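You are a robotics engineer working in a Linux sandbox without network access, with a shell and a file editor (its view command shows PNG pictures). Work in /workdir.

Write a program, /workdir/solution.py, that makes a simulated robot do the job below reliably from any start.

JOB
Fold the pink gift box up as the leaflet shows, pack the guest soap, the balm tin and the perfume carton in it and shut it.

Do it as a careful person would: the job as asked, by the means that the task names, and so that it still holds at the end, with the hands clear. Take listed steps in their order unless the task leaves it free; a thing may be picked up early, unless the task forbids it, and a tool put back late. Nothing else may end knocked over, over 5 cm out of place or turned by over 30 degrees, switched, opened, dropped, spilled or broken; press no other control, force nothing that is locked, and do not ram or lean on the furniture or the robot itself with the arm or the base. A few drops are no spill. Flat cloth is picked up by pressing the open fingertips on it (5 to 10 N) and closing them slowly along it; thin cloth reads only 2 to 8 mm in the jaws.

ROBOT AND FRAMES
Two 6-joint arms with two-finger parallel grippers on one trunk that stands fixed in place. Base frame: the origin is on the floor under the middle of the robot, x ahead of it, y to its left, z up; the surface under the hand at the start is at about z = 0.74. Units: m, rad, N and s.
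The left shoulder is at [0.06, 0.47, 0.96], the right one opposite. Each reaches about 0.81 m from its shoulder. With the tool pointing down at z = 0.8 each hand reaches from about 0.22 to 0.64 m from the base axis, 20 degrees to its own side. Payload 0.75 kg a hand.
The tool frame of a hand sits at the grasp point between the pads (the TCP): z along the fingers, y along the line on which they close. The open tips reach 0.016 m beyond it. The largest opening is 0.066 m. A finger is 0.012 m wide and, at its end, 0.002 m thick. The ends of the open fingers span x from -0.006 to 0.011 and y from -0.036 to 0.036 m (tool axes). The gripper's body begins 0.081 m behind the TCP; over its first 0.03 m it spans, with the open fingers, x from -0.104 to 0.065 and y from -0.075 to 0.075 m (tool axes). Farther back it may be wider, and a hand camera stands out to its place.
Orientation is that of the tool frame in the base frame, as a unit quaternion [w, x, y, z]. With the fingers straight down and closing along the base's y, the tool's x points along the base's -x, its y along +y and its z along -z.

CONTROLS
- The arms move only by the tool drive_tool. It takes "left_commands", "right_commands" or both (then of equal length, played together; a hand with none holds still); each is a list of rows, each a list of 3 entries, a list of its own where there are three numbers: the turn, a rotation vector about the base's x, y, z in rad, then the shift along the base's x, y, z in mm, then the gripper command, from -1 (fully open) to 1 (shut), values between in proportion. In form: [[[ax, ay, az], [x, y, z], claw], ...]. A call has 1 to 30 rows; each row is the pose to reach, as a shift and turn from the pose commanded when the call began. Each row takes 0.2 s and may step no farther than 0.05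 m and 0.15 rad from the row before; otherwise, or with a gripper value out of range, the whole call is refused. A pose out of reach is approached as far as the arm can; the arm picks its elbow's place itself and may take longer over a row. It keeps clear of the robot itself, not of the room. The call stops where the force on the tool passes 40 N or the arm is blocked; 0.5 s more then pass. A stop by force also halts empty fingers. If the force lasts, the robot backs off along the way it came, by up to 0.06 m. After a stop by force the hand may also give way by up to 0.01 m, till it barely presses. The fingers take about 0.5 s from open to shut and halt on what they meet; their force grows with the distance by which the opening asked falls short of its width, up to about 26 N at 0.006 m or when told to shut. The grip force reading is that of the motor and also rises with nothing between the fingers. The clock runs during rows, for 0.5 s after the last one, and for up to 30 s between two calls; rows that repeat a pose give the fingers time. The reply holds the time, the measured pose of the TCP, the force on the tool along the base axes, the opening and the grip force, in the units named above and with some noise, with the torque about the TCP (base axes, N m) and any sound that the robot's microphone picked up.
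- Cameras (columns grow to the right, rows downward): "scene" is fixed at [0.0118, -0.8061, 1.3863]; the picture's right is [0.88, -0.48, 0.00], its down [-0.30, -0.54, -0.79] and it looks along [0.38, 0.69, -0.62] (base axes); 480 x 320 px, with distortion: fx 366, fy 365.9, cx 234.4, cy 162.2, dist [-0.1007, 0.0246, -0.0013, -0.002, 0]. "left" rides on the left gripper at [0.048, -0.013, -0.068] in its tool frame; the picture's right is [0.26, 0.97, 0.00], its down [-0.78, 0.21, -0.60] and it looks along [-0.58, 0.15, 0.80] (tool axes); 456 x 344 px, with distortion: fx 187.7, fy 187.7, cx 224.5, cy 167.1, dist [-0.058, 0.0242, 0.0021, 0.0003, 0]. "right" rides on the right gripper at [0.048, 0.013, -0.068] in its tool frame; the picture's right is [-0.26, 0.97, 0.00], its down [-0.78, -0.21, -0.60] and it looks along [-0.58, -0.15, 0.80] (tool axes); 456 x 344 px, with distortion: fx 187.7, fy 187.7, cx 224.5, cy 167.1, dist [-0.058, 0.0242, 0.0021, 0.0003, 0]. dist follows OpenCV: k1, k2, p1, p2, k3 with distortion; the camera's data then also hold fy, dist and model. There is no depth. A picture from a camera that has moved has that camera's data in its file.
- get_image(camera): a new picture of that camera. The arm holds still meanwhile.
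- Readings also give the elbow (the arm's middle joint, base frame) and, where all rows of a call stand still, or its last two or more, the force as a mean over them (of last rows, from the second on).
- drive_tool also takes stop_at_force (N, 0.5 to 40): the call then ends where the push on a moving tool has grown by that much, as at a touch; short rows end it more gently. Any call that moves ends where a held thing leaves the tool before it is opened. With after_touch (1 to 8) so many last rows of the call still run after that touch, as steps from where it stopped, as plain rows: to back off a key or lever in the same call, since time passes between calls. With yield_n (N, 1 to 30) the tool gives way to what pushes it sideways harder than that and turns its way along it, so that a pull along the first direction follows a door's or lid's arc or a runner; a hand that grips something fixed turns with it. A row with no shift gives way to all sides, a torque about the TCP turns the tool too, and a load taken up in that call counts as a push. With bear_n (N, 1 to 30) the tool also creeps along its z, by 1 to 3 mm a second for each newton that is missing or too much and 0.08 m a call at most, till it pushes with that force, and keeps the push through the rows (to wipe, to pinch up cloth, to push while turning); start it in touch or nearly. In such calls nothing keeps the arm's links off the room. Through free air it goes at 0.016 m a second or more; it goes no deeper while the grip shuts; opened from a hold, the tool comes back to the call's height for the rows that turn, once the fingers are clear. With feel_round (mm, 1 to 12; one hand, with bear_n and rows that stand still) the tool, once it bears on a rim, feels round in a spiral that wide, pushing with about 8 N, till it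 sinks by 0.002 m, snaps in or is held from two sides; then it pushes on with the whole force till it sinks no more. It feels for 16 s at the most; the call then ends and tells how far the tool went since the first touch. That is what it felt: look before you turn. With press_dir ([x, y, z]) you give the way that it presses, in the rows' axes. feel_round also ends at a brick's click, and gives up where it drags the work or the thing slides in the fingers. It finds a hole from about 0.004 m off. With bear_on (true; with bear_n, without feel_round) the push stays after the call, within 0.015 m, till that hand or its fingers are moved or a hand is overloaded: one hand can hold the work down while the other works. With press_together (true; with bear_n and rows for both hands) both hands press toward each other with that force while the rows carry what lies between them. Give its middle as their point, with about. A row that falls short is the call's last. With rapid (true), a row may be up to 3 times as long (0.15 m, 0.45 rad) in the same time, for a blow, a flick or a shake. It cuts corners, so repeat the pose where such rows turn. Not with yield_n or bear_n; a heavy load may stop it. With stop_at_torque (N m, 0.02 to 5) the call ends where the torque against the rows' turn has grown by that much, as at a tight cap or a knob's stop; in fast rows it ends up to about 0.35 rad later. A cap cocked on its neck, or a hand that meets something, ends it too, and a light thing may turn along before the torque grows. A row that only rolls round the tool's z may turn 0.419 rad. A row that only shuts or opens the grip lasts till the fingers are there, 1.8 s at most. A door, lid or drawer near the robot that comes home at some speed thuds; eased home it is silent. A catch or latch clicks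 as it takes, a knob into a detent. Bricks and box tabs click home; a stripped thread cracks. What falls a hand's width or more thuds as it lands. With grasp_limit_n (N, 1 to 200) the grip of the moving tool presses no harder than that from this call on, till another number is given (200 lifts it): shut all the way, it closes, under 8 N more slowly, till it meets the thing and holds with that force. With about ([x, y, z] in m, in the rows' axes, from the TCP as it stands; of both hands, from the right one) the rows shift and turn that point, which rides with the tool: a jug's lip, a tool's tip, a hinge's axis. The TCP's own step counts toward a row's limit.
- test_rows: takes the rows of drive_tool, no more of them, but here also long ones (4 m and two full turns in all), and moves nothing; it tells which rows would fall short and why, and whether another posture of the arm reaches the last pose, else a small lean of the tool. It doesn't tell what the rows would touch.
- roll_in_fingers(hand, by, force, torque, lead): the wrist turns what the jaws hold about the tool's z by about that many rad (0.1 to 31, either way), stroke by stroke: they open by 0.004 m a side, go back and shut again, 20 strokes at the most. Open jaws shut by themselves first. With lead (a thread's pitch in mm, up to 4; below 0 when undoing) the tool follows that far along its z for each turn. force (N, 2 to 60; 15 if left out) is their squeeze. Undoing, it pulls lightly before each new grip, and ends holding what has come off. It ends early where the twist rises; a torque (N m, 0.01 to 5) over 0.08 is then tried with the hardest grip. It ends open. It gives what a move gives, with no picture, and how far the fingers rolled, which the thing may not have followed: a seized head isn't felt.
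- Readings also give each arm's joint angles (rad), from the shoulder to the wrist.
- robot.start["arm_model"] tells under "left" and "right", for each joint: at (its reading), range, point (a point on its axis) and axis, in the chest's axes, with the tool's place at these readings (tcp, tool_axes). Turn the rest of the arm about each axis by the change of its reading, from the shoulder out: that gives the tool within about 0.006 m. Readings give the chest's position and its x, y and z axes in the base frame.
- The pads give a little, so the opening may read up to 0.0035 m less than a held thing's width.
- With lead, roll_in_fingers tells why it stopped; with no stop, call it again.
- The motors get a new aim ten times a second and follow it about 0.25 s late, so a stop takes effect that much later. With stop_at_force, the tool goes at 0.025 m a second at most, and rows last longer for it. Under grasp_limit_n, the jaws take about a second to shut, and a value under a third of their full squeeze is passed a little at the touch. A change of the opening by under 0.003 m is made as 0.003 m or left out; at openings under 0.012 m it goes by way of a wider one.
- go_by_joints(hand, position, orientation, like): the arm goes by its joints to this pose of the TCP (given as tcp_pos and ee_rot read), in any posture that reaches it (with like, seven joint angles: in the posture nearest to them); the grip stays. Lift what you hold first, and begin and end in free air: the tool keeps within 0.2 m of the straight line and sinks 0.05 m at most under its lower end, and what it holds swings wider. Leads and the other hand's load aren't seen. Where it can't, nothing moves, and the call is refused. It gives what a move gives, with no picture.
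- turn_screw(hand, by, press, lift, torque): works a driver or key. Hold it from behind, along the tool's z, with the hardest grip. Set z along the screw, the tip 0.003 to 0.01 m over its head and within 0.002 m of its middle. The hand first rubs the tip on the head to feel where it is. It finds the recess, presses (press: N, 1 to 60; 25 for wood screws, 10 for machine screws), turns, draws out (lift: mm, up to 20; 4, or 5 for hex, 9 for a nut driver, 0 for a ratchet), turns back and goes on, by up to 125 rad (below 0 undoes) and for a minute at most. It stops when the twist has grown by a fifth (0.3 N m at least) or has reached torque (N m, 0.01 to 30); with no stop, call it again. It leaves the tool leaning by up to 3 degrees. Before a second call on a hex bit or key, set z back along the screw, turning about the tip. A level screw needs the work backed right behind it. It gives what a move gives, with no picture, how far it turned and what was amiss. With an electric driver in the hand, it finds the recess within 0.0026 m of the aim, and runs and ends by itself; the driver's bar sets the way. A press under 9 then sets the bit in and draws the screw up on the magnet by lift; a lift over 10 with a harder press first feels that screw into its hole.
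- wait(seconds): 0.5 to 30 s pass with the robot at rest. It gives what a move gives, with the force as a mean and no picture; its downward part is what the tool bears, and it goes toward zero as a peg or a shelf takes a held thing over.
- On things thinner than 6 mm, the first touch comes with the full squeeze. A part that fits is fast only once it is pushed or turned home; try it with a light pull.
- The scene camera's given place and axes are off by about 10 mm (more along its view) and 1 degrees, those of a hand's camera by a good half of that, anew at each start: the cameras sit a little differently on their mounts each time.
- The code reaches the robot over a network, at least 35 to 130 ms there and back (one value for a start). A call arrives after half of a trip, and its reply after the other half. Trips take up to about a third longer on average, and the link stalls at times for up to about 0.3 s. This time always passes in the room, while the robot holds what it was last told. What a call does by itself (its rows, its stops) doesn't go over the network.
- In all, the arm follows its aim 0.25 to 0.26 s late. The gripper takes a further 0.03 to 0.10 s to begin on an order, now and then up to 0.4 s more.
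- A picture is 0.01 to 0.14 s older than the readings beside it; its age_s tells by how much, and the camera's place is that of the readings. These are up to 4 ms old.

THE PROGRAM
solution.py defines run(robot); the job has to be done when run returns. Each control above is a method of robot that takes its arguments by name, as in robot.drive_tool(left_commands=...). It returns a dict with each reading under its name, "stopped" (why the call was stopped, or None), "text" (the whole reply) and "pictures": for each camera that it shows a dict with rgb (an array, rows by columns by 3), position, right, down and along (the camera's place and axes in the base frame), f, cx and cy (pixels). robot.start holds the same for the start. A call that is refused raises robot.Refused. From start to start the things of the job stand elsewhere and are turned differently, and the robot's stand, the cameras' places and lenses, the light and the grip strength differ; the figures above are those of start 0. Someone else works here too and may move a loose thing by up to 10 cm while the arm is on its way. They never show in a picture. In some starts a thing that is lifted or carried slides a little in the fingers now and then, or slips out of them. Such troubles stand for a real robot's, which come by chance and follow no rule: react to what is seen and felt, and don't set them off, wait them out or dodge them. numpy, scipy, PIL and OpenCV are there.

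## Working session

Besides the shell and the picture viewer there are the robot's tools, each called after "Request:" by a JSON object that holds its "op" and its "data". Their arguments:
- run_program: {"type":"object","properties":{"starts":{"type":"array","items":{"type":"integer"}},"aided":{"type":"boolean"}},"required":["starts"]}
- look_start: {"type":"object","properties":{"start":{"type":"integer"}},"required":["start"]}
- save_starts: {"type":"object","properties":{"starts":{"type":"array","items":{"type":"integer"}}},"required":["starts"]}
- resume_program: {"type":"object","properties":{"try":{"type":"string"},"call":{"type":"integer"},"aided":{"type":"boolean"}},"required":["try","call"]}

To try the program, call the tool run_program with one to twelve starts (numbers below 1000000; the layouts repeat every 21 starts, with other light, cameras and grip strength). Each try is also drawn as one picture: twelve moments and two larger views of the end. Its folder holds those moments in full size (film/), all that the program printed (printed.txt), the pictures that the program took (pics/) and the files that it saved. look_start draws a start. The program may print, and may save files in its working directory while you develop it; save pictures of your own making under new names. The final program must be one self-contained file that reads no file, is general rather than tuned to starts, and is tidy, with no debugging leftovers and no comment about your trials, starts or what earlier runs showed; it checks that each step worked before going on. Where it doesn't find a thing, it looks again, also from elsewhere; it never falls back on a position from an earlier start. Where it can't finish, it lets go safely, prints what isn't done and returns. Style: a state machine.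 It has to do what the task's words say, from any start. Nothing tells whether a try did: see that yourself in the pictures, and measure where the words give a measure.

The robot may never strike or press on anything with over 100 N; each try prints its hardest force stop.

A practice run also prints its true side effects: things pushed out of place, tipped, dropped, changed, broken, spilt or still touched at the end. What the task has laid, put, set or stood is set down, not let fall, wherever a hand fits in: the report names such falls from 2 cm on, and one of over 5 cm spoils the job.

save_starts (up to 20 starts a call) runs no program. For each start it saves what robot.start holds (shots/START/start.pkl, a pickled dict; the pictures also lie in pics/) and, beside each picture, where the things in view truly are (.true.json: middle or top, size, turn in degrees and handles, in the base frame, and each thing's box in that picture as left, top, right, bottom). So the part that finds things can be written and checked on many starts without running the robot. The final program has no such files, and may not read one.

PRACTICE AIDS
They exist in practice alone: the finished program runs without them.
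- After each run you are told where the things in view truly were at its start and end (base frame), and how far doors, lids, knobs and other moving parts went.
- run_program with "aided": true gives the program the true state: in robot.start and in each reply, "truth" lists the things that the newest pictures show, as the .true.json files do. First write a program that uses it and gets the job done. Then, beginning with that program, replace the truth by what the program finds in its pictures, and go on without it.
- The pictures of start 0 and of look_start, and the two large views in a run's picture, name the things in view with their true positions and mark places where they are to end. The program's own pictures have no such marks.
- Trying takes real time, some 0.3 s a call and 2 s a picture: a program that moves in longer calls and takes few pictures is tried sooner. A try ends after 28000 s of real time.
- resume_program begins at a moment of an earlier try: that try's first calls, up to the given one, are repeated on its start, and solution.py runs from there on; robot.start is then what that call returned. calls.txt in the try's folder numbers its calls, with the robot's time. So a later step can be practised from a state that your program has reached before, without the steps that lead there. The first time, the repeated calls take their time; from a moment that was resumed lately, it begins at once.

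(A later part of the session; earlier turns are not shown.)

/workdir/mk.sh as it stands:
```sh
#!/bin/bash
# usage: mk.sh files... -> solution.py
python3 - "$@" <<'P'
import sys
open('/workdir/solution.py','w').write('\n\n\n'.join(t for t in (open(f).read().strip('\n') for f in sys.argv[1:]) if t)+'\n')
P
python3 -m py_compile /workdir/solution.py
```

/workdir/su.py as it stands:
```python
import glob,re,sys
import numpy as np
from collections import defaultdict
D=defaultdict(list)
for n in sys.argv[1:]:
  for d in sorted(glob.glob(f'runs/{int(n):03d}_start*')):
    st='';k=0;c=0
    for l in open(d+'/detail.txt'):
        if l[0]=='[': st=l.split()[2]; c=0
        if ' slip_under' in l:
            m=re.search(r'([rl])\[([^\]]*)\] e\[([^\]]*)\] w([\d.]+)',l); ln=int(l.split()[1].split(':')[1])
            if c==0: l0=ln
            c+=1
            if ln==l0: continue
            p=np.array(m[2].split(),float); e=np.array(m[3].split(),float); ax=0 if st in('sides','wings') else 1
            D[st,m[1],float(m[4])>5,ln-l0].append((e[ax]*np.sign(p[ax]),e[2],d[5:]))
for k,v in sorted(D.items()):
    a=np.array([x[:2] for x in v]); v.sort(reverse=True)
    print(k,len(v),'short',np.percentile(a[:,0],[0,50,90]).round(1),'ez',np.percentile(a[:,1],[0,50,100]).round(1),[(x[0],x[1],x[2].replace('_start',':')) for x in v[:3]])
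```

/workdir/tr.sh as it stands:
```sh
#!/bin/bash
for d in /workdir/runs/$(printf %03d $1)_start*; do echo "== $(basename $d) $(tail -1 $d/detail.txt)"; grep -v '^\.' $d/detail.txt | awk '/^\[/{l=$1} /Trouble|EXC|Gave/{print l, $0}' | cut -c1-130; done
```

Request:
{"op": "run_program", "data": {"starts": [1002,1053,1110,1026,1124,1132,1012,1121,129], "aided": true}}

```text
start 1002: the program ran to its end; ended at 1017 s after 490 calls; force stops 0; side effects: none; picture: runs/084_start1002/film.png
truly, at the start (base frame, m): pink gift box middle [0.321, 0.021, 0.741], turned -122.0 degrees; guest soap middle [0.553, 0.141, 0.749], turned 117.0 degrees; pink gift box inside top [0.323, 0.02, 0.743], turned -122.0 degrees; balm tin middle [0.454, 0.204, 0.749], turned -22.0 degrees; perfume carton middle [0.463, -0.25, 0.75], turned -110.0 degrees; pink gift box left side middle [0.378, 0.112, 0.741], turned to 0.0 degrees (shut 90.0, open 0.0); pink gift box left front ear middle [0.311, 0.154, 0.741], turned to -0.0 degrees (shut 90.0, open 0.0); pink gift box left back ear middle [0.443, 0.072, 0.741], turned to 0.0 degrees (shut 90.0, open 0.0); pink gift box right back ear middle [0.33, -0.11, 0.741], turned to 0.0 degrees (shut 90.0, open 0.0); pink gift box right lid wing middle [0.4, -0.141, 0.741], turned to 0.0 degrees (shut 90.0, open 0.0); pink gift box right side middle [0.265, -0.07, 0.741], turned to 0.0 degrees (shut 90.0, open 0.0); pink gift box back wall middle [0.387, -0.019, 0.741], turned to -0.0 degrees (shut 90.0, open 0.0); pink gift box lid middle [0.448, -0.057, 0.741], turned to -0.0 degrees (shut 90.0, open 0.0); pink gift box left lid wing middle [0.501, 0.024, 0.741], turned to 0.0 degrees (shut 90.0, open 0.0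); pink gift box right front ear middle [0.198, -0.028, 0.741], turned to -0.0 degrees (shut 90.0, open 0.0); pink gift box lid flap middle [0.506, -0.093, 0.741], turned to 0.0 degrees (shut 90.0, open 0.0)
truly, at the end (base frame, m): pink gift box inside top [0.384, -0.03, 0.743], turned -1.0 degrees; pink gift box wall top middle [0.383, -0.085, 0.782], turned to 95.0 degrees (shut 90.0, open 0.0); pink gift box front wall middle [0.383, -0.089, 0.762], turned to 89.3 degrees (shut 90.0, open 0.0); pink gift box inner wall middle [0.383, -0.081, 0.762], turned to 84.0 degrees (shut 90.0, open 0.0); pink gift box left side middle [0.297, -0.031, 0.762], turned to 89.8 degrees (shut 90.0, open 0.0); pink gift box left lid wing middle [0.302, -0.025, 0.765], turned to 90.4 degrees (shut 90.0, open 0.0); pink gift box lid middle [0.384, -0.025, 0.779], turned to 96.2 degrees (shut 90.0, open 0.0); pink gift box back wall middle [0.384, 0.026, 0.762], turned to 87.2 degrees (shut 90.0, open 0.0)
truly, parts that move: pink gift box left side turns from 90 (shut) to 0 (open) degrees: 0 at the start, 0 to 138.9 on the way, 89.8 at the end; pink gift box left front ear turns from 90 (shut) to 0 (open) degrees: -0 at the start, -6.8 to 144.3 on the way, 89.5 at the end; pink gift box left back ear turns from 90 (shut) to 0 (open) degrees: 0 at the start, -6.8 to 172 on the way, 89.4 at the end; pink gift box right back ear turns from 90 (shut) to 0 (open) degrees: 0 at the start, -7.9 to 172 on the way, 89.3 at the end; pink gift box right lid wing turns from 90 (shut) to 0 (open) degrees: 0 at the start, 0 to 172 on the way, 90.4 at the end; pink gift box right side turns from 90 (shut) to 0 (open) degrees: 0 at the start, 0 to 139.6 on the way, 89.8 at the end; pink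 gift box back wall turns from 90 (shut) to 0 (open) degrees: -0 at the start, -0.6 to 91.1 on the way, 87.2 at the end; pink gift box lid turns from 90 (shut) to 0 (open) degrees: -0 at the start, -1.9 to 96.2 on the way, 96.2 at the end
The box is folded, packed and shut.
calls 491 pics 146 cpu 19 clock 1017.0

start 1053: the program ran to its end; ended at 996 s after 493 calls; force stops 0; side effects: none; picture: runs/084_start1053/film.png
truly, at the start (base frame, m): pink gift box middle [0.411, -0.049, 0.741], turned 107.0 degrees; guest soap middle [0.396, 0.135, 0.749], turned -68.0 degrees; pink gift box inside top [0.41, -0.05, 0.743], turned 107.0 degrees; balm tin middle [0.52, 0.209, 0.749], turned 92.0 degrees; perfume carton middle [0.378, -0.267, 0.75], turned -158.0 degrees; pink gift box right side middle [0.379, 0.053, 0.741], turned to 0.0 degrees (shut 90.0, open 0.0); pink gift box right back ear middle [0.306, 0.03, 0.741], turned to 0.0 degrees (shut 90.0, open 0.0); pink gift box right front ear middle [0.455, 0.076, 0.741], turned to -0.0 degrees (shut 90.0, open 0.0); pink gift box right lid wing middle [0.238, -0.003, 0.741], turned to 0.0 degrees (shut 90.0, open 0.0); pink gift box left lid wing middle [0.296, -0.187, 0.741], turned to 0.0 degrees (shut 90.0, open 0.0); pink gift box back wall middle [0.338, -0.073, 0.741], turned to -0.0 degrees (shut 90.0, open 0.0); pink gift box left back ear middle [0.371, -0.174, 0.741], turned to 0.0 degrees (shut 90.0, open 0.0); pink gift box lid middle [0.269, -0.094, 0.741], turned to -0.0 degrees (shut 90.0, open 0.0); pink gift box front wall middle [0.485, -0.026, 0.741], turned to -0.0 degrees (shut 90.0, open 0.0); pink gift box lid flap middle [0.205, -0.114, 0.741], turned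 to 0.0 degrees (shut 90.0, open 0.0); pink gift box wall top middle [0.508, -0.019, 0.741], turned to -0.0 degrees (shut 90.0, open 0.0)
truly, at the end (base frame, m): pink gift box inside top [0.38, -0.034, 0.743], turned -2.0 degrees; pink gift box wall top middle [0.378, -0.089, 0.782], turned to 95.0 degrees (shut 90.0, open 0.0); pink gift box front wall middle [0.378, -0.092, 0.762], turned to 89.3 degrees (shut 90.0, open 0.0); pink gift box inner wall middle [0.378, -0.085, 0.762], turned to 84.0 degrees (shut 90.0, open 0.0); pink gift box left side middle [0.294, -0.032, 0.762], turned to 89.8 degrees (shut 90.0, open 0.0); pink gift box left lid wing middle [0.299, -0.027, 0.764], turned to 90.6 degrees (shut 90.0, open 0.0); pink gift box lid middle [0.381, -0.029, 0.779], turned to 96.4 degrees (shut 90.0, open 0.0)
truly, parts that move: pink gift box right side turns from 90 (shut) to 0 (open) degrees: 0 at the start, 0 to 138.7 on the way, 89.8 at the end; pink gift box right back ear turns from 90 (shut) to 0 (open) degrees: 0 at the start, -6.5 to 172 on the way, 89.3 at the end; pink gift box right front ear turns from 90 (shut) to 0 (open) degrees: -0 at the start, -6.5 to 137 on the way, 89.5 at the end; pink gift box right lid wing turns from 90 (shut) to 0 (open) degrees: 0 at the start, 0 to 172 on the way, 89.2 at the end; pink gift box left lid wing turns from 90 (shut) to 0 (open) degrees: 0 at the start, 0 to 172 on the way, 90.6 at the end; pink gift box back wall turns from 90 (shut) to 0 (open) degrees: -0 at the start, -0.9 to 90.7 on the way, 87.2 at the end; pink gift box left back ear turns from 90 (shut) to 0 (open) degrees: 0 at the start, -5.9 to 172 on the way, 89.3 at the end; pink gift box lid turns from 90 (shut) to 0 (open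) degrees: -0 at the start, -1.9 to 96.4 on the way, 96.4 at the end
The box is folded, packed and shut.
calls 494 pics 147 cpu 18 clock 995.8

start 1110: the program ran to its end; ended at 1074 s after 519 calls; force stops 0; side effects: none; picture: runs/084_start1110/film.png
truly, at the start (base frame, m): pink gift box middle [0.41, -0.023, 0.741], turned -156.0 degrees; guest soap middle [0.56, 0.323, 0.749], turned -13.0 degrees; pink gift box inside top [0.411, -0.025, 0.743], turned -156.0 degrees; balm tin middle [0.47, 0.217, 0.749], turned -72.0 degrees; perfume carton middle [0.404, -0.303, 0.75], turned -45.0 degrees; pink gift box inner wall middle [0.359, 0.091, 0.741], turned to 0.0 degrees (shut 90.0, open 0.0); pink gift box right side middle [0.312, -0.067, 0.741], turned to 0.0 degrees (shut 90.0, open 0.0); pink gift box left front ear middle [0.476, 0.093, 0.741], turned to -0.0 degrees (shut 90.0, open 0.0); pink gift box right back ear middle [0.344, -0.136, 0.741], turned to 0.0 degrees (shut 90.0, open 0.0); pink gift box wall top middle [0.369, 0.069, 0.741], turned to -0.0 degrees (shut 90.0, open 0.0); pink gift box right front ear middle [0.281, 0.005, 0.741], turned to -0.0 degrees (shut 90.0, open 0.0); pink gift box front wall middle [0.379, 0.048, 0.741], turned to -0.0 degrees (shut 90.0, open 0.0); pink gift box right lid wing middle [0.384, -0.201, 0.741], turned to 0.0 degrees (shut 90.0, open 0.0); pink gift box back wall middle [0.442, -0.094, 0.741], turned to -0.0 degrees (shut 90.0, open 0.0); pink gift box left side middle [0.508, 0.021, 0.741], turned to 0.0 degrees (shut 90.0, open 0.0); pink gift box lid middle [0.471, -0.159, 0.741], turned to -0.0 degrees (shut 90.0, open 0.0)
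truly, at the end (base frame, m): pink gift box middle [0.375, -0.027, 0.742], turned -3.0 degrees; pink gift box inside top [0.376, -0.025, 0.743], turned -3.0 degrees; pink gift box wall top middle [0.373, -0.08, 0.782], turned to 95.1 degrees (shut 90.0, open 0.0); pink gift box front wall middle [0.373, -0.084, 0.762], turned to 89.3 degrees (shut 90.0, open 0.0); pink gift box inner wall middle [0.373, -0.077, 0.762], turned to 83.9 degrees (shut 90.0, open 0.0); pink gift box left back ear middle [0.315, 0.029, 0.762], turned to 91.3 degrees (shut 90.0, open 0.0); pink gift box lid middle [0.376, -0.02, 0.78], turned to 95.3 degrees (shut 90.0, open 0.0); pink gift box left side middle [0.289, -0.023, 0.762], turned to 89.8 degrees (shut 90.0, open 0.0); pink gift box left lid wing middle [0.294, -0.018, 0.765], turned to 92.1 degrees (shut 90.0, open 0.0); pink gift box back wall middle [0.378, 0.031, 0.762], turned to 87.4 degrees (shut 90.0, open 0.0)
truly, parts that move: pink gift box inner wall turns from 90 (shut) to 0 (open) degrees: 0 at the start, -1.9 to 107 on the way, 83.9 at the end; pink gift box right side turns from 90 (shut) to 0 (open) degrees: 0 at the start, 0 to 138.3 on the way, 90 at the end; pink gift box left front ear turns from 90 (shut) to 0 (open) degrees: -0 at the start, -12.8 to 144.7 on the way, 89.5 at the end; pink gift box right back ear turns from 90 (shut) to 0 (open) degrees: 0 at the start, -5.4 to 172 on the way, 91.5 at the end; pink gift box wall top turns from 90 (shut) to 0 (open) degrees: -0 at the start, -0 to 135 on the way, 95.1 at the end; pink gift box right front ear turns from 90 (shut) to 0 (open) degrees: -0 at the start, -5.5 to 144.6 on the way, 89.5 at the end; pink gift box front wall turns from 90 (shut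) to 0 (open) degrees: -0 at the start, -0.1 to 90.4 on the way, 89.3 at the end; pink gift box right lid wing turns from 90 (shut) to 0 (open) degrees: 0 at the start, 0 to 172 on the way, 90.3 at the end
The box is folded, packed and shut.
calls 520 pics 153 cpu 19 clock 1074.2

start 1026: the program ran to its end; ended at 1046 s after 514 calls; force stops 0; side effects: none; picture: runs/084_start1026/film.png
truly, at the start (base frame, m): pink gift box middle [0.41, -0.023, 0.741], turned -156.0 degrees; guest soap middle [0.56, 0.323, 0.749], turned -13.0 degrees; pink gift box inside top [0.411, -0.025, 0.743], turned -156.0 degrees; balm tin middle [0.47, 0.217, 0.749], turned -72.0 degrees; perfume carton middle [0.404, -0.303, 0.75], turned -45.0 degrees; pink gift box right side middle [0.312, -0.067, 0.741], turned to 0.0 degrees (shut 90.0, open 0.0); pink gift box right back ear middle [0.344, -0.136, 0.741], turned to 0.0 degrees (shut 90.0, open 0.0); pink gift box back wall middle [0.442, -0.094, 0.741], turned to -0.0 degrees (shut 90.0, open 0.0); pink gift box right front ear middle [0.281, 0.005, 0.741], turned to -0.0 degrees (shut 90.0, open 0.0); pink gift box right lid wing middle [0.384, -0.201, 0.741], turned to 0.0 degrees (shut 90.0, open 0.0); pink gift box front wall middle [0.379, 0.048, 0.741], turned to -0.0 degrees (shut 90.0, open 0.0); pink gift box lid middle [0.471, -0.159, 0.741], turned to -0.0 degrees (shut 90.0, open 0.0); pink gift box wall top middle [0.369, 0.069, 0.741], turned to -0.0 degrees (shut 90.0, open 0.0); pink gift box inner wall middle [0.359, 0.091, 0.741], turned to 0.0 degrees (shut 90.0, open 0.0); pink gift box left side middle [0.508, 0.021, 0.741], turned to 0.0 degrees (shut 90.0, open 0.0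); pink gift box left back ear middle [0.539, -0.049, 0.741], turned to 0.0 degrees (shut 90.0, open 0.0)
truly, at the end (base frame, m): pink gift box inside top [0.375, -0.019, 0.743], turned -1.0 degrees; pink gift box wall top middle [0.373, -0.075, 0.782], turned to 94.9 degrees (shut 90.0, open 0.0); pink gift box front wall middle [0.373, -0.078, 0.762], turned to 89.3 degrees (shut 90.0, open 0.0); pink gift box inner wall middle [0.374, -0.071, 0.762], turned to 84.0 degrees (shut 90.0, open 0.0); pink gift box back wall middle [0.376, 0.036, 0.762], turned to 87.2 degrees (shut 90.0, open 0.0); pink gift box left side middle [0.288, -0.02, 0.762], turned to 89.8 degrees (shut 90.0, open 0.0); pink gift box lid middle [0.375, -0.014, 0.78], turned to 96.1 degrees (shut 90.0, open 0.0); pink gift box left lid wing middle [0.293, -0.014, 0.765], turned to 91.7 degrees (shut 90.0, open 0.0)
truly, parts that move: pink gift box right side turns from 90 (shut) to 0 (open) degrees: 0 at the start, 0 to 136.9 on the way, 89.8 at the end; pink gift box right back ear turns from 90 (shut) to 0 (open) degrees: 0 at the start, -3.8 to 172 on the way, 89.3 at the end; pink gift box back wall turns from 90 (shut) to 0 (open) degrees: -0 at the start, -0.9 to 90.7 on the way, 87.2 at the end; pink gift box right front ear turns from 90 (shut) to 0 (open) degrees: -0 at the start, -3.8 to 142.7 on the way, 89.5 at the end; pink gift box right lid wing turns from 90 (shut) to 0 (open) degrees: 0 at the start, 0 to 172 on the way, 91.2 at the end; pink gift box front wall turns from 90 (shut) to 0 (open) degrees: -0 at the start, -0.1 to 90.5 on the way, 89.3 at the end; pink gift box lid turns from 90 (shut) to 0 (open) degrees: -0 at the start, -1.9 to 96.1 on the way, 96.1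 at the end; pink gift box wall top turns from 90 (shut) to 0 (open) degrees: -0 at the start, -0 to 138.1 on the way, 94.9 at the end
The box is folded, packed and shut.
calls 515 pics 153 cpu 18 clock 1046.1

start 1124: the program ran to its end; ended at 996 s after 479 calls; force stops 0; side effects: none; picture: runs/084_start1124/film.png
truly, at the start (base frame, m): pink gift box middle [0.414, -0.12, 0.741], turned -56.0 degrees; guest soap middle [0.321, 0.024, 0.749], turned 132.0 degrees; pink gift box inside top [0.415, -0.119, 0.743], turned -56.0 degrees; balm tin middle [0.455, 0.135, 0.749], turned 161.0 degrees; perfume carton middle [0.522, -0.318, 0.75], turned 24.0 degrees; pink gift box left back ear middle [0.417, 0.011, 0.741], turned to 0.0 degrees (shut 90.0, open 0.0); pink gift box wall top middle [0.33, -0.177, 0.741], turned to -0.0 degrees (shut 90.0, open 0.0); pink gift box left side middle [0.353, -0.032, 0.741], turned to 0.0 degrees (shut 90.0, open 0.0); pink gift box front wall middle [0.349, -0.164, 0.741], turned to -0.0 degrees (shut 90.0, open 0.0); pink gift box inner wall middle [0.31, -0.19, 0.741], turned to -0.0 degrees (shut 90.0, open 0.0); pink gift box right front ear middle [0.408, -0.253, 0.741], turned to -0.0 degrees (shut 90.0, open 0.0); pink gift box right side middle [0.474, -0.209, 0.741], turned to 0.0 degrees (shut 90.0, open 0.0); pink gift box left lid wing middle [0.485, 0.045, 0.741], turned to 0.0 degrees (shut 90.0, open 0.0); pink gift box left front ear middle [0.288, -0.076, 0.741], turned to -0.0 degrees (shut 90.0, open 0.0); pink gift box back wall middle [0.478, -0.077, 0.741], turned to -0.0 degrees (shut 90.0, open 0.0); pink gift box right back ear middle [0.537, -0.166, 0.741],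 turned to 0.0 degrees (shut 90.0, open 0.0)
truly, at the end (base frame, m): pink gift box inside top [0.365, -0.023, 0.743], turned 0.0 degrees; pink gift box wall top middle [0.366, -0.078, 0.782], turned to 95.1 degrees (shut 90.0, open 0.0); pink gift box front wall middle [0.366, -0.081, 0.762], turned to 89.3 degrees (shut 90.0, open 0.0); pink gift box inner wall middle [0.366, -0.074, 0.762], turned to 83.9 degrees (shut 90.0, open 0.0); pink gift box lid flap middle [0.366, -0.069, 0.76], turned to 83.0 degrees (shut 90.0, open 0.0); pink gift box left side middle [0.279, -0.025, 0.762], turned to 89.8 degrees (shut 90.0, open 0.0); pink gift box left lid wing middle [0.284, -0.019, 0.764], turned to 91.0 degrees (shut 90.0, open 0.0); pink gift box lid middle [0.365, -0.017, 0.779], turned to 96.3 degrees (shut 90.0, open 0.0); pink gift box back wall middle [0.365, 0.033, 0.762], turned to 87.2 degrees (shut 90.0, open 0.0)
truly, parts that move: pink gift box left back ear turns from 90 (shut) to 0 (open) degrees: 0 at the start, -7.8 to 172 on the way, 89.3 at the end; pink gift box wall top turns from 90 (shut) to 0 (open) degrees: -0 at the start, -0 to 139.5 on the way, 95.1 at the end; pink gift box left side turns from 90 (shut) to 0 (open) degrees: 0 at the start, 0 to 139.4 on the way, 89.8 at the end; pink gift box front wall turns from 90 (shut) to 0 (open) degrees: -0 at the start, -0.1 to 90.6 on the way, 89.3 at the end; pink gift box inner wall turns from 90 (shut) to 0 (open) degrees: -0 at the start, -2.4 to 106.7 on the way, 83.9 at the end; pink gift box right front ear turns from 90 (shut) to 0 (open) degrees: -0 at the start, -5.1 to 147.1 on the way, 89.5 at the end; pink gift box right side turns from 90 (shut) to 0 (open) degrees: 0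 at the start, 0 to 138 on the way, 89.8 at the end; pink gift box left lid wing turns from 90 (shut) to 0 (open) degrees: 0 at the start, 0 to 172 on the way, 91 at the end
The box is folded, packed and shut.
calls 480 pics 144 cpu 18 clock 996.0

start 1132: the program ran to its end; ended at 1027 s after 493 calls; force stops 0; side effects: none; picture: runs/084_start1132/film.png
truly, at the start (base frame, m): pink gift box middle [0.416, -0.07, 0.741], turned -120.0 degrees; guest soap middle [0.542, 0.266, 0.749], turned 101.0 degrees; pink gift box inside top [0.417, -0.071, 0.743], turned -120.0 degrees; balm tin middle [0.303, 0.151, 0.749], turned -5.0 degrees; perfume carton middle [0.598, -0.268, 0.75], turned 135.0 degrees; pink gift box left front ear middle [0.4, 0.062, 0.741], turned to -0.0 degrees (shut 90.0, open 0.0); pink gift box right front ear middle [0.294, -0.124, 0.741], turned to -0.0 degrees (shut 90.0, open 0.0); pink gift box right side middle [0.363, -0.163, 0.741], turned to 0.0 degrees (shut 90.0, open 0.0); pink gift box front wall middle [0.348, -0.032, 0.741], turned to -0.0 degrees (shut 90.0, open 0.0); pink gift box wall top middle [0.328, -0.02, 0.741], turned to -0.0 degrees (shut 90.0, open 0.0); pink gift box left side middle [0.469, 0.023, 0.741], turned to 0.0 degrees (shut 90.0, open 0.0); pink gift box inner wall middle [0.307, -0.009, 0.741], turned to 0.0 degrees (shut 90.0, open 0.0); pink gift box right back ear middle [0.429, -0.201, 0.741], turned to 0.0 degrees (shut 90.0, open 0.0); pink gift box back wall middle [0.483, -0.108, 0.741], turned to -0.0 degrees (shut 90.0, open 0.0); pink gift box left back ear middle [0.535, -0.015, 0.741], turned to 0.0 degrees (shut 90.0, open 0.0); pink gift box right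 lid wing middle [0.5, -0.229, 0.741], turned to 0.0 degrees (shut 90.0, open 0.0)
truly, at the end (base frame, m): pink gift box inside top [0.388, -0.027, 0.743], turned 0.0 degrees; pink gift box wall top middle [0.388, -0.082, 0.782], turned to 95.0 degrees (shut 90.0, open 0.0); pink gift box front wall middle [0.388, -0.086, 0.762], turned to 89.3 degrees (shut 90.0, open 0.0); pink gift box inner wall middle [0.388, -0.078, 0.762], turned to 84.0 degrees (shut 90.0, open 0.0); pink gift box left side middle [0.302, -0.028, 0.762], turned to 89.8 degrees (shut 90.0, open 0.0); pink gift box left lid wing middle [0.307, -0.023, 0.765], turned to 91.0 degrees (shut 90.0, open 0.0); pink gift box lid middle [0.389, -0.022, 0.779], turned to 96.2 degrees (shut 90.0, open 0.0)
truly, parts that move: pink gift box left front ear turns from 90 (shut) to 0 (open) degrees: -0 at the start, -6.4 to 146.6 on the way, 89.5 at the end; pink gift box right front ear turns from 90 (shut) to 0 (open) degrees: -0 at the start, -5.3 to 146.9 on the way, 89.5 at the end; pink gift box right side turns from 90 (shut) to 0 (open) degrees: 0 at the start, 0 to 138 on the way, 90 at the end; pink gift box front wall turns from 90 (shut) to 0 (open) degrees: -0 at the start, -0.1 to 90.6 on the way, 89.3 at the end; pink gift box wall top turns from 90 (shut) to 0 (open) degrees: -0 at the start, -0 to 138.9 on the way, 95 at the end; pink gift box left side turns from 90 (shut) to 0 (open) degrees: 0 at the start, 0 to 138.6 on the way, 89.8 at the end; pink gift box inner wall turns from 90 (shut) to 0 (open) degrees: 0 at the start, -2.2 to 106.6 on the way, 84 at the end; pink gift box right back ear turns from 90 (shut) to 0 (open) degrees: 0 at the start, -5.3 to 172 on the way,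 89.3 at the end
The box is folded, packed and shut.
calls 494 pics 148 cpu 18 clock 1027.4

start 1012: the program ran to its end; ended at 999 s after 482 calls; force stops 0; side effects: none; picture: runs/084_start1012/film.png
truly, at the start (base frame, m): pink gift box middle [0.335, -0.02, 0.741], turned -82.0 degrees; guest soap middle [0.371, 0.145, 0.749], turned 83.0 degrees; pink gift box inside top [0.337, -0.02, 0.743], turned -82.0 degrees; balm tin middle [0.466, 0.21, 0.749], turned -129.0 degrees; perfume carton middle [0.295, -0.228, 0.75], turned -50.0 degrees; pink gift box left back ear middle [0.395, 0.097, 0.741], turned to 0.0 degrees (shut 90.0, open 0.0); pink gift box left side middle [0.32, 0.086, 0.741], turned to 0.0 degrees (shut 90.0, open 0.0); pink gift box left lid wing middle [0.471, 0.098, 0.741], turned to 0.0 degrees (shut 90.0, open 0.0); pink gift box back wall middle [0.412, -0.009, 0.741], turned to -0.0 degrees (shut 90.0, open 0.0); pink gift box left front ear middle [0.242, 0.074, 0.741], turned to -0.0 degrees (shut 90.0, open 0.0); pink gift box lid middle [0.483, 0.002, 0.741], turned to -0.0 degrees (shut 90.0, open 0.0); pink gift box right side middle [0.351, -0.126, 0.741], turned to 0.0 degrees (shut 90.0, open 0.0); pink gift box right front ear middle [0.273, -0.137, 0.741], turned to -0.0 degrees (shut 90.0, open 0.0); pink gift box lid flap middle [0.55, 0.012, 0.741], turned to 0.0 degrees (shut 90.0, open 0.0); pink gift box right back ear middle [0.427, -0.114, 0.741], turned to 0.0 degrees (shut 90.0, open 0.0); pink gift box front wall middle [0.259, -0.031, 0.741], turned to -0.0 degrees (shut 90.0, open 0.0)
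truly, at the end (base frame, m): pink gift box inside top [0.365, -0.017, 0.743], turned 0.0 degrees; pink gift box wall top middle [0.365, -0.072, 0.782], turned to 95.0 degrees (shut 90.0, open 0.0); pink gift box front wall middle [0.365, -0.076, 0.762], turned to 89.3 degrees (shut 90.0, open 0.0); pink gift box inner wall middle [0.365, -0.069, 0.762], turned to 84.0 degrees (shut 90.0, open 0.0); pink gift box back wall middle [0.366, 0.039, 0.762], turned to 87.3 degrees (shut 90.0, open 0.0); pink gift box left side middle [0.279, -0.018, 0.762], turned to 89.9 degrees (shut 90.0, open 0.0); pink gift box lid middle [0.366, -0.012, 0.78], turned to 95.8 degrees (shut 90.0, open 0.0); pink gift box left lid wing middle [0.284, -0.013, 0.765], turned to 91.1 degrees (shut 90.0, open 0.0)
truly, parts that move: pink gift box left back ear turns from 90 (shut) to 0 (open) degrees: 0 at the start, -5 to 172 on the way, 90.8 at the end; pink gift box left side turns from 90 (shut) to 0 (open) degrees: 0 at the start, 0 to 137.9 on the way, 89.9 at the end; pink gift box left lid wing turns from 90 (shut) to 0 (open) degrees: 0 at the start, 0 to 172 on the way, 91.1 at the end; pink gift box back wall turns from 90 (shut) to 0 (open) degrees: -0 at the start, -0.7 to 91.1 on the way, 87.3 at the end; pink gift box left front ear turns from 90 (shut) to 0 (open) degrees: -0 at the start, -5 to 148 on the way, 89.5 at the end; pink gift box lid turns from 90 (shut) to 0 (open) degrees: -0 at the start, -2 to 96.4 on the way, 95.8 at the end; pink gift box right side turns from 90 (shut) to 0 (open) degrees: 0 at the start, 0 to 137.5 on the way, 90.5 at the end; pink gift box right front ear turns from 90 (shut) to 0 (open) degrees: -0 at the start, -4.4 to 147.7 on the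 way, 89.5 at the end
The box is folded, packed and shut.
calls 483 pics 145 cpu 18 clock 999.1

start 1121: the program ran to its end; ended at 996 s after 492 calls; force stops 0; side effects: none; picture: runs/084_start1121/film.png
truly, at the start (base frame, m): pink gift box middle [0.401, -0.006, 0.741], turned -50.0 degrees; guest soap middle [0.307, 0.18, 0.749], turned -173.0 degrees; pink gift box inside top [0.402, -0.004, 0.743], turned -50.0 degrees; balm tin middle [0.448, 0.268, 0.749], turned 65.0 degrees; perfume carton middle [0.517, -0.375, 0.75], turned -164.0 degrees; pink gift box inner wall middle [0.305, -0.086, 0.741], turned to 0.0 degrees (shut 90.0, open 0.0); pink gift box wall top middle [0.323, -0.07, 0.741], turned to -0.0 degrees (shut 90.0, open 0.0); pink gift box front wall middle [0.341, -0.055, 0.741], turned to -0.0 degrees (shut 90.0, open 0.0); pink gift box right front ear middle [0.409, -0.138, 0.741], turned to -0.0 degrees (shut 90.0, open 0.0); pink gift box left back ear middle [0.391, 0.126, 0.741], turned to 0.0 degrees (shut 90.0, open 0.0); pink gift box left lid wing middle [0.455, 0.166, 0.741], turned to 0.0 degrees (shut 90.0, open 0.0); pink gift box right side middle [0.469, -0.088, 0.741], turned to 0.0 degrees (shut 90.0, open 0.0); pink gift box left front ear middle [0.271, 0.026, 0.741], turned to -0.0 degrees (shut 90.0, open 0.0); pink gift box left side middle [0.332, 0.077, 0.741], turned to 0.0 degrees (shut 90.0, open 0.0); pink gift box back wall middle [0.46, 0.044, 0.741], turned to -0.0 degrees (shut 90.0, open 0.0); pink gift box lid middle [0.515, 0.09, 0.741], turned to -0.0 degrees (shut 90.0, open 0.0)
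truly, at the end (base frame, m): pink gift box inside top [0.367, -0.022, 0.743], turned 0.0 degrees; pink gift box wall top middle [0.367, -0.077, 0.782], turned to 94.8 degrees (shut 90.0, open 0.0); pink gift box front wall middle [0.367, -0.08, 0.762], turned to 89.3 degrees (shut 90.0, open 0.0); pink gift box inner wall middle [0.367, -0.073, 0.762], turned to 84.2 degrees (shut 90.0, open 0.0); pink gift box lid flap middle [0.367, -0.068, 0.76], turned to 83.1 degrees (shut 90.0, open 0.0); pink gift box back wall middle [0.368, 0.034, 0.762], turned to 87.2 degrees (shut 90.0, open 0.0); pink gift box left side middle [0.281, -0.023, 0.762], turned to 89.8 degrees (shut 90.0, open 0.0); pink gift box left lid wing middle [0.286, -0.018, 0.764], turned to 91.2 degrees (shut 90.0, open 0.0); pink gift box lid middle [0.367, -0.016, 0.779], turned to 96.2 degrees (shut 90.0, open 0.0)
truly, parts that move: pink gift box inner wall turns from 90 (shut) to 0 (open) degrees: 0 at the start, -2.2 to 106.9 on the way, 84.2 at the end; pink gift box wall top turns from 90 (shut) to 0 (open) degrees: -0 at the start, -0 to 140.1 on the way, 94.8 at the end; pink gift box front wall turns from 90 (shut) to 0 (open) degrees: -0 at the start, -0.1 to 90.4 on the way, 89.3 at the end; pink gift box right front ear turns from 90 (shut) to 0 (open) degrees: -0 at the start, -3.7 to 146.5 on the way, 89.5 at the end; pink gift box left back ear turns from 90 (shut) to 0 (open) degrees: 0 at the start, -6.2 to 172 on the way, 89.3 at the end; pink gift box left lid wing turns from 90 (shut) to 0 (open) degrees: 0 at the start, 0 to 172 on the way, 91.2 at the end; pink gift box right side turns from 90 (shut) to 0 (open) degrees: 0 at the start, 0 to 137.1 on the way, 89.8 at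 the end; pink gift box left front ear turns from 90 (shut) to 0 (open) degrees: -0 at the start, -6.2 to 143 on the way, 89.5 at the end
The box is folded, packed and shut.
calls 493 pics 149 cpu 18 clock 995.8

start 129: the program ran to its end; ended at 979 s after 482 calls; force stops 0; side effects: none; picture: runs/084_start129/film.png
truly, at the start (base frame, m): pink gift box middle [0.411, -0.049, 0.741], turned 107.0 degrees; guest soap middle [0.396, 0.134, 0.749], turned -68.0 degrees; pink gift box inside top [0.41, -0.05, 0.743], turned 107.0 degrees; balm tin middle [0.521, 0.209, 0.749], turned 92.0 degrees; perfume carton middle [0.378, -0.267, 0.75], turned -158.0 degrees; pink gift box right side middle [0.379, 0.053, 0.741], turned to 0.0 degrees (shut 90.0, open 0.0); pink gift box right front ear middle [0.455, 0.076, 0.741], turned to -0.0 degrees (shut 90.0, open 0.0); pink gift box right back ear middle [0.306, 0.03, 0.741], turned to 0.0 degrees (shut 90.0, open 0.0); pink gift box right lid wing middle [0.238, -0.003, 0.741], turned to 0.0 degrees (shut 90.0, open 0.0); pink gift box front wall middle [0.485, -0.026, 0.741], turned to -0.0 degrees (shut 90.0, open 0.0); pink gift box lid middle [0.269, -0.094, 0.741], turned to -0.0 degrees (shut 90.0, open 0.0); pink gift box wall top middle [0.508, -0.019, 0.741], turned to -0.0 degrees (shut 90.0, open 0.0); pink gift box lid flap middle [0.205, -0.114, 0.741], turned to 0.0 degrees (shut 90.0, open 0.0); pink gift box left lid wing middle [0.296, -0.187, 0.741], turned to 0.0 degrees (shut 90.0, open 0.0); pink gift box inner wall middle [0.53, -0.012, 0.741], turned to 0.0 degrees (shut 90.0, open 0.0); pink gift box back wall middle [0.338, -0.073, 0.741], turned to -0.0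 degrees (shut 90.0, open 0.0)
truly, at the end (base frame, m): pink gift box inside top [0.386, -0.035, 0.743], turned 0.0 degrees; pink gift box wall top middle [0.386, -0.091, 0.782], turned to 95.0 degrees (shut 90.0, open 0.0); pink gift box front wall middle [0.386, -0.094, 0.762], turned to 89.3 degrees (shut 90.0, open 0.0); pink gift box inner wall middle [0.386, -0.087, 0.762], turned to 84.0 degrees (shut 90.0, open 0.0); pink gift box left side middle [0.3, -0.036, 0.762], turned to 89.8 degrees (shut 90.0, open 0.0); pink gift box left lid wing middle [0.304, -0.031, 0.764], turned to 91.0 degrees (shut 90.0, open 0.0); pink gift box lid middle [0.386, -0.03, 0.779], turned to 96.3 degrees (shut 90.0, open 0.0)
truly, parts that move: pink gift box right side turns from 90 (shut) to 0 (open) degrees: 0 at the start, 0 to 138.7 on the way, 89.8 at the end; pink gift box right front ear turns from 90 (shut) to 0 (open) degrees: -0 at the start, -6.4 to 146 on the way, 89.5 at the end; pink gift box right back ear turns from 90 (shut) to 0 (open) degrees: 0 at the start, -6.4 to 172 on the way, 89.4 at the end; pink gift box right lid wing turns from 90 (shut) to 0 (open) degrees: 0 at the start, 0 to 172 on the way, 90.9 at the end; pink gift box front wall turns from 90 (shut) to 0 (open) degrees: -0 at the start, -0.1 to 90.5 on the way, 89.3 at the end; pink gift box lid turns from 90 (shut) to 0 (open) degrees: -0 at the start, -1.9 to 96.4 on the way, 96.3 at the end; pink gift box wall top turns from 90 (shut) to 0 (open) degrees: -0 at the start, -0 to 140 on the way, 95 at the end; pink gift box lid flap turns from 90 (shut) to 0 (open) degrees: 0 at the start, 0 to 120.3 on the way, 83 at the end
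The box is folded, packed and shut.
calls 483 pics 144 cpu 18 clock 979.3
```

```bash
cd /workdir && ./tr.sh 84; python3 su.py 84 | tail -20; rm -rf src_084; cp -r src src_084; ./mk.sh src/*.py; cp solution.py sol_084.py
```

```text
== 084_start1002 calls 491 pics 146 cpu 19 clock 1017.0
== 084_start1012 calls 483 pics 145 cpu 18 clock 999.1
== 084_start1026 calls 515 pics 153 cpu 18 clock 1046.1
[453] Trouble at 'pack': stopped in row 6 (left hand): the held thing left the tool; the commanded pose is now the measured one
== 084_start1053 calls 494 pics 147 cpu 18 clock 995.8
== 084_start1110 calls 520 pics 153 cpu 19 clock 1074.2
[215] Trouble at 'hook': the edge of the top slipped off the finger
[229] Trouble at 'hook': the top still lies flat
== 084_start1121 calls 493 pics 149 cpu 18 clock 995.8
== 084_start1124 calls 480 pics 144 cpu 18 clock 996.0
== 084_start1132 calls 494 pics 148 cpu 18 clock 1027.4
== 084_start129 calls 483 pics 144 cpu 18 clock 979.3
('flap', 'l', True, 3) 9 short [-0.8  0.2  0.2] ez [-0.4  0.4  1.6] [(np.float64(0.3), np.float64(-0.2), '084:129'), (np.float64(0.2), np.float64(0.6), '084:1110'), (np.float64(0.2), np.float64(-0.0), '084:1012')]
('hook', 'r', False, 3) 9 short [ 8.2 10.5 11.6] ez [-6.7 -4.7 -3.7] [(np.float64(12.4), np.float64(-6.7), '084:1002'), (np.float64(11.4), np.float64(-5.0), '084:1132'), (np.float64(11.2), np.float64(-3.9), '084:1026')]
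('hook', 'r', False, 5) 9 short [ 7.9 10.3 11.3] ez [-6.6 -4.8 -2.1] [(np.float64(12.7), np.float64(-6.6), '084:1002'), (np.float64(10.9), np.float64(-5.5), '084:1132'), (np.float64(10.5), np.float64(-4.2), '084:129')]
('hook', 'r', True, 3) 9 short [-1.6  1.5  3.3] ez [-2.3 -0.7 -0.1] [(np.float64(4.3), np.float64(-0.9), '084:1026'), (np.float64(3.1), np.float64(-1.3), '084:1053'), (np.float64(2.2), np.float64(-0.7), '084:129')]
('sides', 'l', True, 3) 9 short [-2.3 -1.5 -0.4] ez [-0.9  0.   0.4] [(np.float64(-0.2), np.float64(-0.7), '084:1110'), (np.float64(-0.5), np.float64(0.4), '084:1121'), (np.float64(-0.5), np.float64(-0.0), '084:1026')]
('sides', 'r', True, 3) 9 short [-3.9 -1.4 -0.9] ez [-0.8  0.3  1. ] [(np.float64(-0.8), np.float64(-0.4), '084:1053'), (np.float64(-0.9), np.float64(0.6), '084:1026'), (np.float64(-1.1), np.float64(-0.8), '084:1002')]
('wings', 'l', True, 3) 9 short [-0.3  0.2  1.5] ez [-2.8 -1.  -0.5] [(np.float64(1.7), np.float64(-0.5), '084:1132'), (np.float64(1.4), np.float64(-1.3), '084:1026'), (np.float64(0.9), np.float64(-0.5), '084:1110')]
('wings', 'r', True, 3) 9 short [0.2 0.9 1.4] ez [-2.7 -1.4 -0.3] [(np.float64(2.0), np.float64(-2.1), '084:1026'), (np.float64(1.3), np.float64(-0.4), '084:1012'), (np.float64(1.0), np.float64(-1.2), '084:1124')]
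```

```bash
cd /workdir && for s in 1002 1132 1110; do echo == $s; awk '/\] [0-9.]+ hook/{p=1} /\] [0-9.]+ front/{p=0} p' runs/084_start$s/detail.txt | grep -E 'slip_under|swing|LOOK|Trouble|pin' | cut -c1-130; done; for s in 1124 1132; do echo == old $s; awk '/\] [0-9.]+ hook/{p=1} /\] [0-9.]+ front/{p=0} p' runs/07[89]_start$s/detail.txt | grep -E 'slip_under|swing|LOOK|Trouble' | cut -c1-130; done
```

```text
== 1002
  LOOK err[-5.3  3.4  0.9] mis 0.003 top 6/8 s+ 75/70 |
.238 pin:1518 l[3. -68.5 2.6] e[0.5 1.5 -0.9] w0.0 |
.239 slip_under:1858 r[3.5 -135.9 33.9] e[1. -0.7 1. ] w50.4 |
.240 slip_under:1861 r[3.4 -114.9 18.7] e[0.9 -1.7 -2.3] w50.6 | top=12 inner=3
.241 swing:1874 r[3.8 -108.4 31.5] e[1.3 -1.7 -1.4] w51.0 | top=23 inner=11
.242 swing:1876 r[3.6 -103.6 39. ] e[1.1 -3.5 -3.1] w51.0 | top=34
.243 swing:1877 r[3.3 -134.9 88.2] e[0.8 -1.7 0.3] w50.4 | top=12 inner=0
.244 slip_under:1858 r[3.3 -154.3 15.4] e[0.8 -0.5 -0.8] w0.0 |
.245 slip_under:1861 r[5.3 -144.2 1.5] e[2.8 -12.4 -6.7] w0.0 | top=7 inner=-3
.246 slip_under:1863 r[5.4 -144.5 3.6] e[2.9 -12.7 -6.6] w0.0 | top=9
.247 swing:1874 r[14.4 -133.8 22.3] e[11.9 -21.4 -4.4] w0.0 | @=(404,2,2) top=25 inner=8
.248 swing:1876 r[-0.5 -75.3 17.7] e[-3. 1.5 3.3] w0.0 | top=142 inner=2 fe+=87 fe-=87
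.249 swing:1877 r[3.6 -151.7 71.8] e[1.1 0. 0.6] w0.0 | top=73 fe+=76 fe-=75
  LOOK err[-5.   2.6  0.5] mis 0.003 front -0/0 top 78/73 s+ 75/70 |
== 1132
  LOOK err[ 6.  -5.6 -0.7] mis 0.000 top 7/8 s+ 73/69 |
.243 pin:1518 l[4.1 -69.4 5.3] e[1.6 0.6 1.3] w0.0 |
.244 slip_under:1858 r[3.3 -134. 33.5] e[0.8 1.2 0.2] w50.0 |
.245 slip_under:1861 r[3. -114.2 20.9] e[0.5 -1. -0.5] w50.2 | top=12 inner=4
.246 swing:1874 r[3.8 -109.4 31.9] e[1.3 -2.6 -1.5] w50.5 | top=22 inner=11
.247 swing:1876 r[2.6 -103. 40.7] e[0.1 -2.9 -1.9] w50.8 | top=35
.248 swing:1877 r[2.8 -133.3 90. ] e[0.3 -0.2 1.6] w50.0 | top=13 inner=0
.249 slip_under:1858 r[4. -153.4 17.5] e[1.5 0.4 0.8] w0.0 |
.250 slip_under:1861 r[3.9 -143.1 3.6] e[1.4 -11.4 -5. ] w0.0 | top=8 inner=-2
.251 slip_under:1863 r[3.5 -142.7 5.1] e[1. -10.9 -5.5] w0.0 | top=10
.252 swing:1874 r[13.5 -125. 27.2] e[11. -12.7 0.1] w0.0 | @=(403,9,2) top=37 inner=13
.253 swing:1876 r[0.8 -77.5 19. ] e[-1.7 -0.6 4.3] w0.0 | top=139 inner=2 fe+=86 fe-=86
.254 swing:1877 r[3. -151.6 72.7] e[0.5 0.2 1. ] w0.0 | top=72 fe+=76 fe-=76
  LOOK err[ 6.6 -6.7 -0.5] mis 0.000 front 3/0 top 73/72 s+ 73/69 |
== 1110
Trouble at 'hook': the edge of the top slipped off the finger
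  LOOK err[-6.5 -3.9 -0.8] mis 0.000 front 4/-0 top -5/0 |
  LOOK err[-6.6 -3.4 -0.5] mis 0.000 top 2/8 |
Trouble at 'hook': the top still lies flat
  LOOK err[-6.  -4.  -0.4] mis 0.001 front 4/-0 top 3/8 |
  LOOK err[-6.3 -3.9 -1. ] mis 0.000 front 4/-0 top 6/12 |
.264 pin:1518 l[4. -69.2 3. ] e[1.5 0.8 -1.7] w0.0 |
.265 slip_under:1858 r[4.2 -134.6 32.9] e[1.7 0.6 1.6] w49.7 |
.266 slip_under:1861 r[2.7 -111.6 19.3] e[0.2 1.6 -0.1] w49.9 |
.267 swing:1874 r[4. -104.6 32.1] e[1.5 2.2 0.7] w50.2 | top=26 inner=9
.268 swing:1876 r[3. -102. 39.2] e[0.5 -1.9 -1.3] w50.4 | top=33 inner=12
.269 swing:1877 r[3.3 -133.6 86. ] e[0.8 -0.4 -0.4] w49.7 | top=12 inner=0
.270 slip_under:1858 r[4.7 -155.6 15.9] e[2.2 -1.8 1.3] w0.0 |
.271 slip_under:1861 r[5.3 -139.9 2.9] e[2.8 -8.2 -3.7] w0.0 | top=8 inner=-2
.272 slip_under:1863 r[4.7 -139.7 6.5] e[2.2 -7.9 -2.1] w0.0 | top=11 inner=0
.273 swing:1874 r[11.5 -130.3 20.3] e[9. -17.9 -4.8] w0.0 | @=(404,12,3) top=24 inner=8
.274 swing:1876 r[2.6 -76.4 17.3] e[0.1 0.5 4.5] w0.0 | @=(404,12,4) top=135 inner=3 fe+=84 fe-=84
.275 swing:1877 r[3.2 -150.8 70.1] e[0.7 0.9 0.5] w0.0 | top=70 fe+=74 fe-=74
  LOOK err[-6.2 -4.4  0.1] mis 0.000 front 1/-0 top 73/70 |
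== old 1124
== old 1132awk: fatal: cannot open file `runs/07[89]_start1124/detail.txt' for reading: No such file or directory
awk: fatal: cannot open file `runs/07[89]_start1132/detail.txt' for reading: No such file or directory
```

```bash
cd /workdir && for d in runs/07[589]_start*; do echo "$(basename $d) $(awk '/\] [0-9.]+ hook/{p=1} /\] [0-9.]+ front/{p=0} p' $d/detail.txt | grep -E 'slip_under|swing' | grep -B1 'w0.0' | tail -6 | sed -n '1p;3,6p' | sed -E 's/^[.0-9]+ [a-z_]+:[0-9]+ //; s/w[0-9.]+ \|//; s/fe.=[0-9]+//g; s/@=\([^)]*\)//; s/ +/ /g' | awk 'NR==1||NR>=4{sub(/r\[.*\] /,"")} NR==3{sub(/r\[[^]]*\] /,"")} NR==2{sub(/e\[[^]]*\] /,"")} {printf "%s| ",$0}')"; done 2>/dev/null
```

```text
075_start126 top=11 inner=0| r[2.7 -141.2 1. ] top=8| e[10.2 -22. -5.4] top=21 inner=6| top=138 inner=2 | top=71 | 
075_start128 top=12 inner=0| r[1.6 -141.7 0.3] top=9| e[11.8 -13.1 4.2] top=35 inner=14| top=139 inner=2 | top=71 | 
075_start129 top=6 inner=9| r[2.6 -140.8 2.2] top=4| e[10.5 -9.2 4.4] top=24 inner=33| top=114 | top=58 inner=20 | 
075_start131 top=12 inner=2| r[5.2 -141.4 1.6] top=8| e[12.1 -7.8 5.5] top=42 inner=16| top=137 inner=6 | top=71 inner=4 | 
075_start134 top=12 inner=2| r[3.3 -140. 1.2] top=10| e[11.4 -8.6 4.5] top=39 inner=16| top=137 inner=4 | top=71 | 
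075_start136 top=13 inner=0| r[3.1 -142.3 0.3] top=10| e[13.2 -16.2 0.8] top=32 inner=12| top=140 inner=1 | top=72 | 
075_start138 top=9 inner=2| r[4.3 -141. 2.1] top=7| e[13. -20.1 -2.2] top=22 inner=12| top=137 inner=5 | top=71 | 
075_start139 top=12 inner=0| r[4.4 -141.1 0. ] top=9 inner=-2| e[12.4 -19. -1. ] top=26 inner=9| top=138 inner=3 | top=71 | 
075_start146 top=11 inner=3| r[4.3 -140. 0.9] top=8| e[11.7 -9. 3.4] top=37 inner=18| top=134 inner=6 | top=70 | 
078_start1002 top=11 inner=2| r[4.4 -143.7 1.3] top=8| e[13.1 -8.9 5.1] top=40 inner=17| top=141 inner=4 | top=73 | 
078_start1011 top=10 inner=0| r[4.3 -142.9 2.3] top=8| e[13.2 -20. -1.1] top=26 inner=11| top=142 inner=5 | top=73 inner=2 | 
078_start1037 top=11 inner=3| r[2.5 -140.5 1.3] top=9| e[12. -12.2 2.7] top=33 inner=17| top=138 inner=6 | top=71 | 
078_start1053 top=4 inner=10| r[3.6 -139.9 1.9] inner=8| e[12.3 -9.8 4.6] top=19 inner=36| top=16 inner=145 | top=8 inner=75 s+=69 s-=68 | 
078_start1088 top=12 inner=0| r[4.1 -140.8 0.7] top=10| e[13.7 -11.1 4.9] top=36 inner=14| top=137 inner=2 | top=70 | 
078_start1091 top=12 inner=0| r[3.4 -142.6 -0.2] top=9 inner=-2| e[14. -12.9 4.4] top=36 inner=14| top=138 inner=3 | top=71 | 
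078_start1110 top=40| r[1.8 -125.9 5.1] | e[-1.1 3.1 1.5] top=53 inner=17| top=121 inner=20 | top=62 inner=15 | 
078_start1127 top=6 inner=9| r[2.6 -138.3 1.8] | e[7.5 -13.2 3.4] top=22 inner=31| top=112 inner=35 | top=58 inner=22 | 
078_start202 top=12 inner=0| r[3.9 -143.4 -0. ] top=9 inner=-2| e[13.9 -19.3 0.2] top=29 inner=10| top=142 inner=2 | top=73 | 
079_start1002 top=13 inner=0| r[3.8 -142.2 1.6] top=10| e[14.8 -11.3 4.2] top=38 inner=14| top=141 inner=3 | top=73 | 
079_start1013 top=6 inner=7| r[3.9 -138.8 2.1] top=4| e[9. -16.3 -0.4] top=19 inner=22| top=114 inner=30 | top=58 inner=18 | 
079_start1018 top=11 inner=4| r[3. -140.7 0.4] top=8 inner=2| e[12.4 -11.5 4.3] top=33 inner=18| top=135 inner=7 | top=69 inner=5 | 
079_start1026 top=11 inner=4| r[4.1 -140.2 1.6] top=8| e[11.7 -8.3 5.7] top=39 inner=19| top=136 inner=8 | top=71 inner=6 | 
079_start1053 top=5 inner=9| r[3.3 -139.5 1.8] | e[10.2 -8. 4.8] top=23 inner=35| top=112 | top=57 inner=21 | 
079_start1067 top=8 inner=6| r[4.4 -140.7 1.4] | e[12.3 -7.8 4.4] top=34 inner=24| top=132 inner=9 | top=68 | 
079_start1073 top=12 inner=0| r[2.5 -140.9 0.7] top=9| e[11.8 -17.6 -0.1] top=28 inner=11| top=139 inner=2 | top=71 | 
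079_start1110 top=6 inner=7| r[2.9 -138.5 2.9] | e[10.8 -13. 1.7] top=21 inner=24| top=121 inner=22 | top=61 inner=16 | 
079_start1120 top=11 inner=2| r[2.4 -139.9 1.5] top=9| e[12.7 -10.4 3.7] top=35 inner=17| top=136 inner=5 | top=70 | 
```

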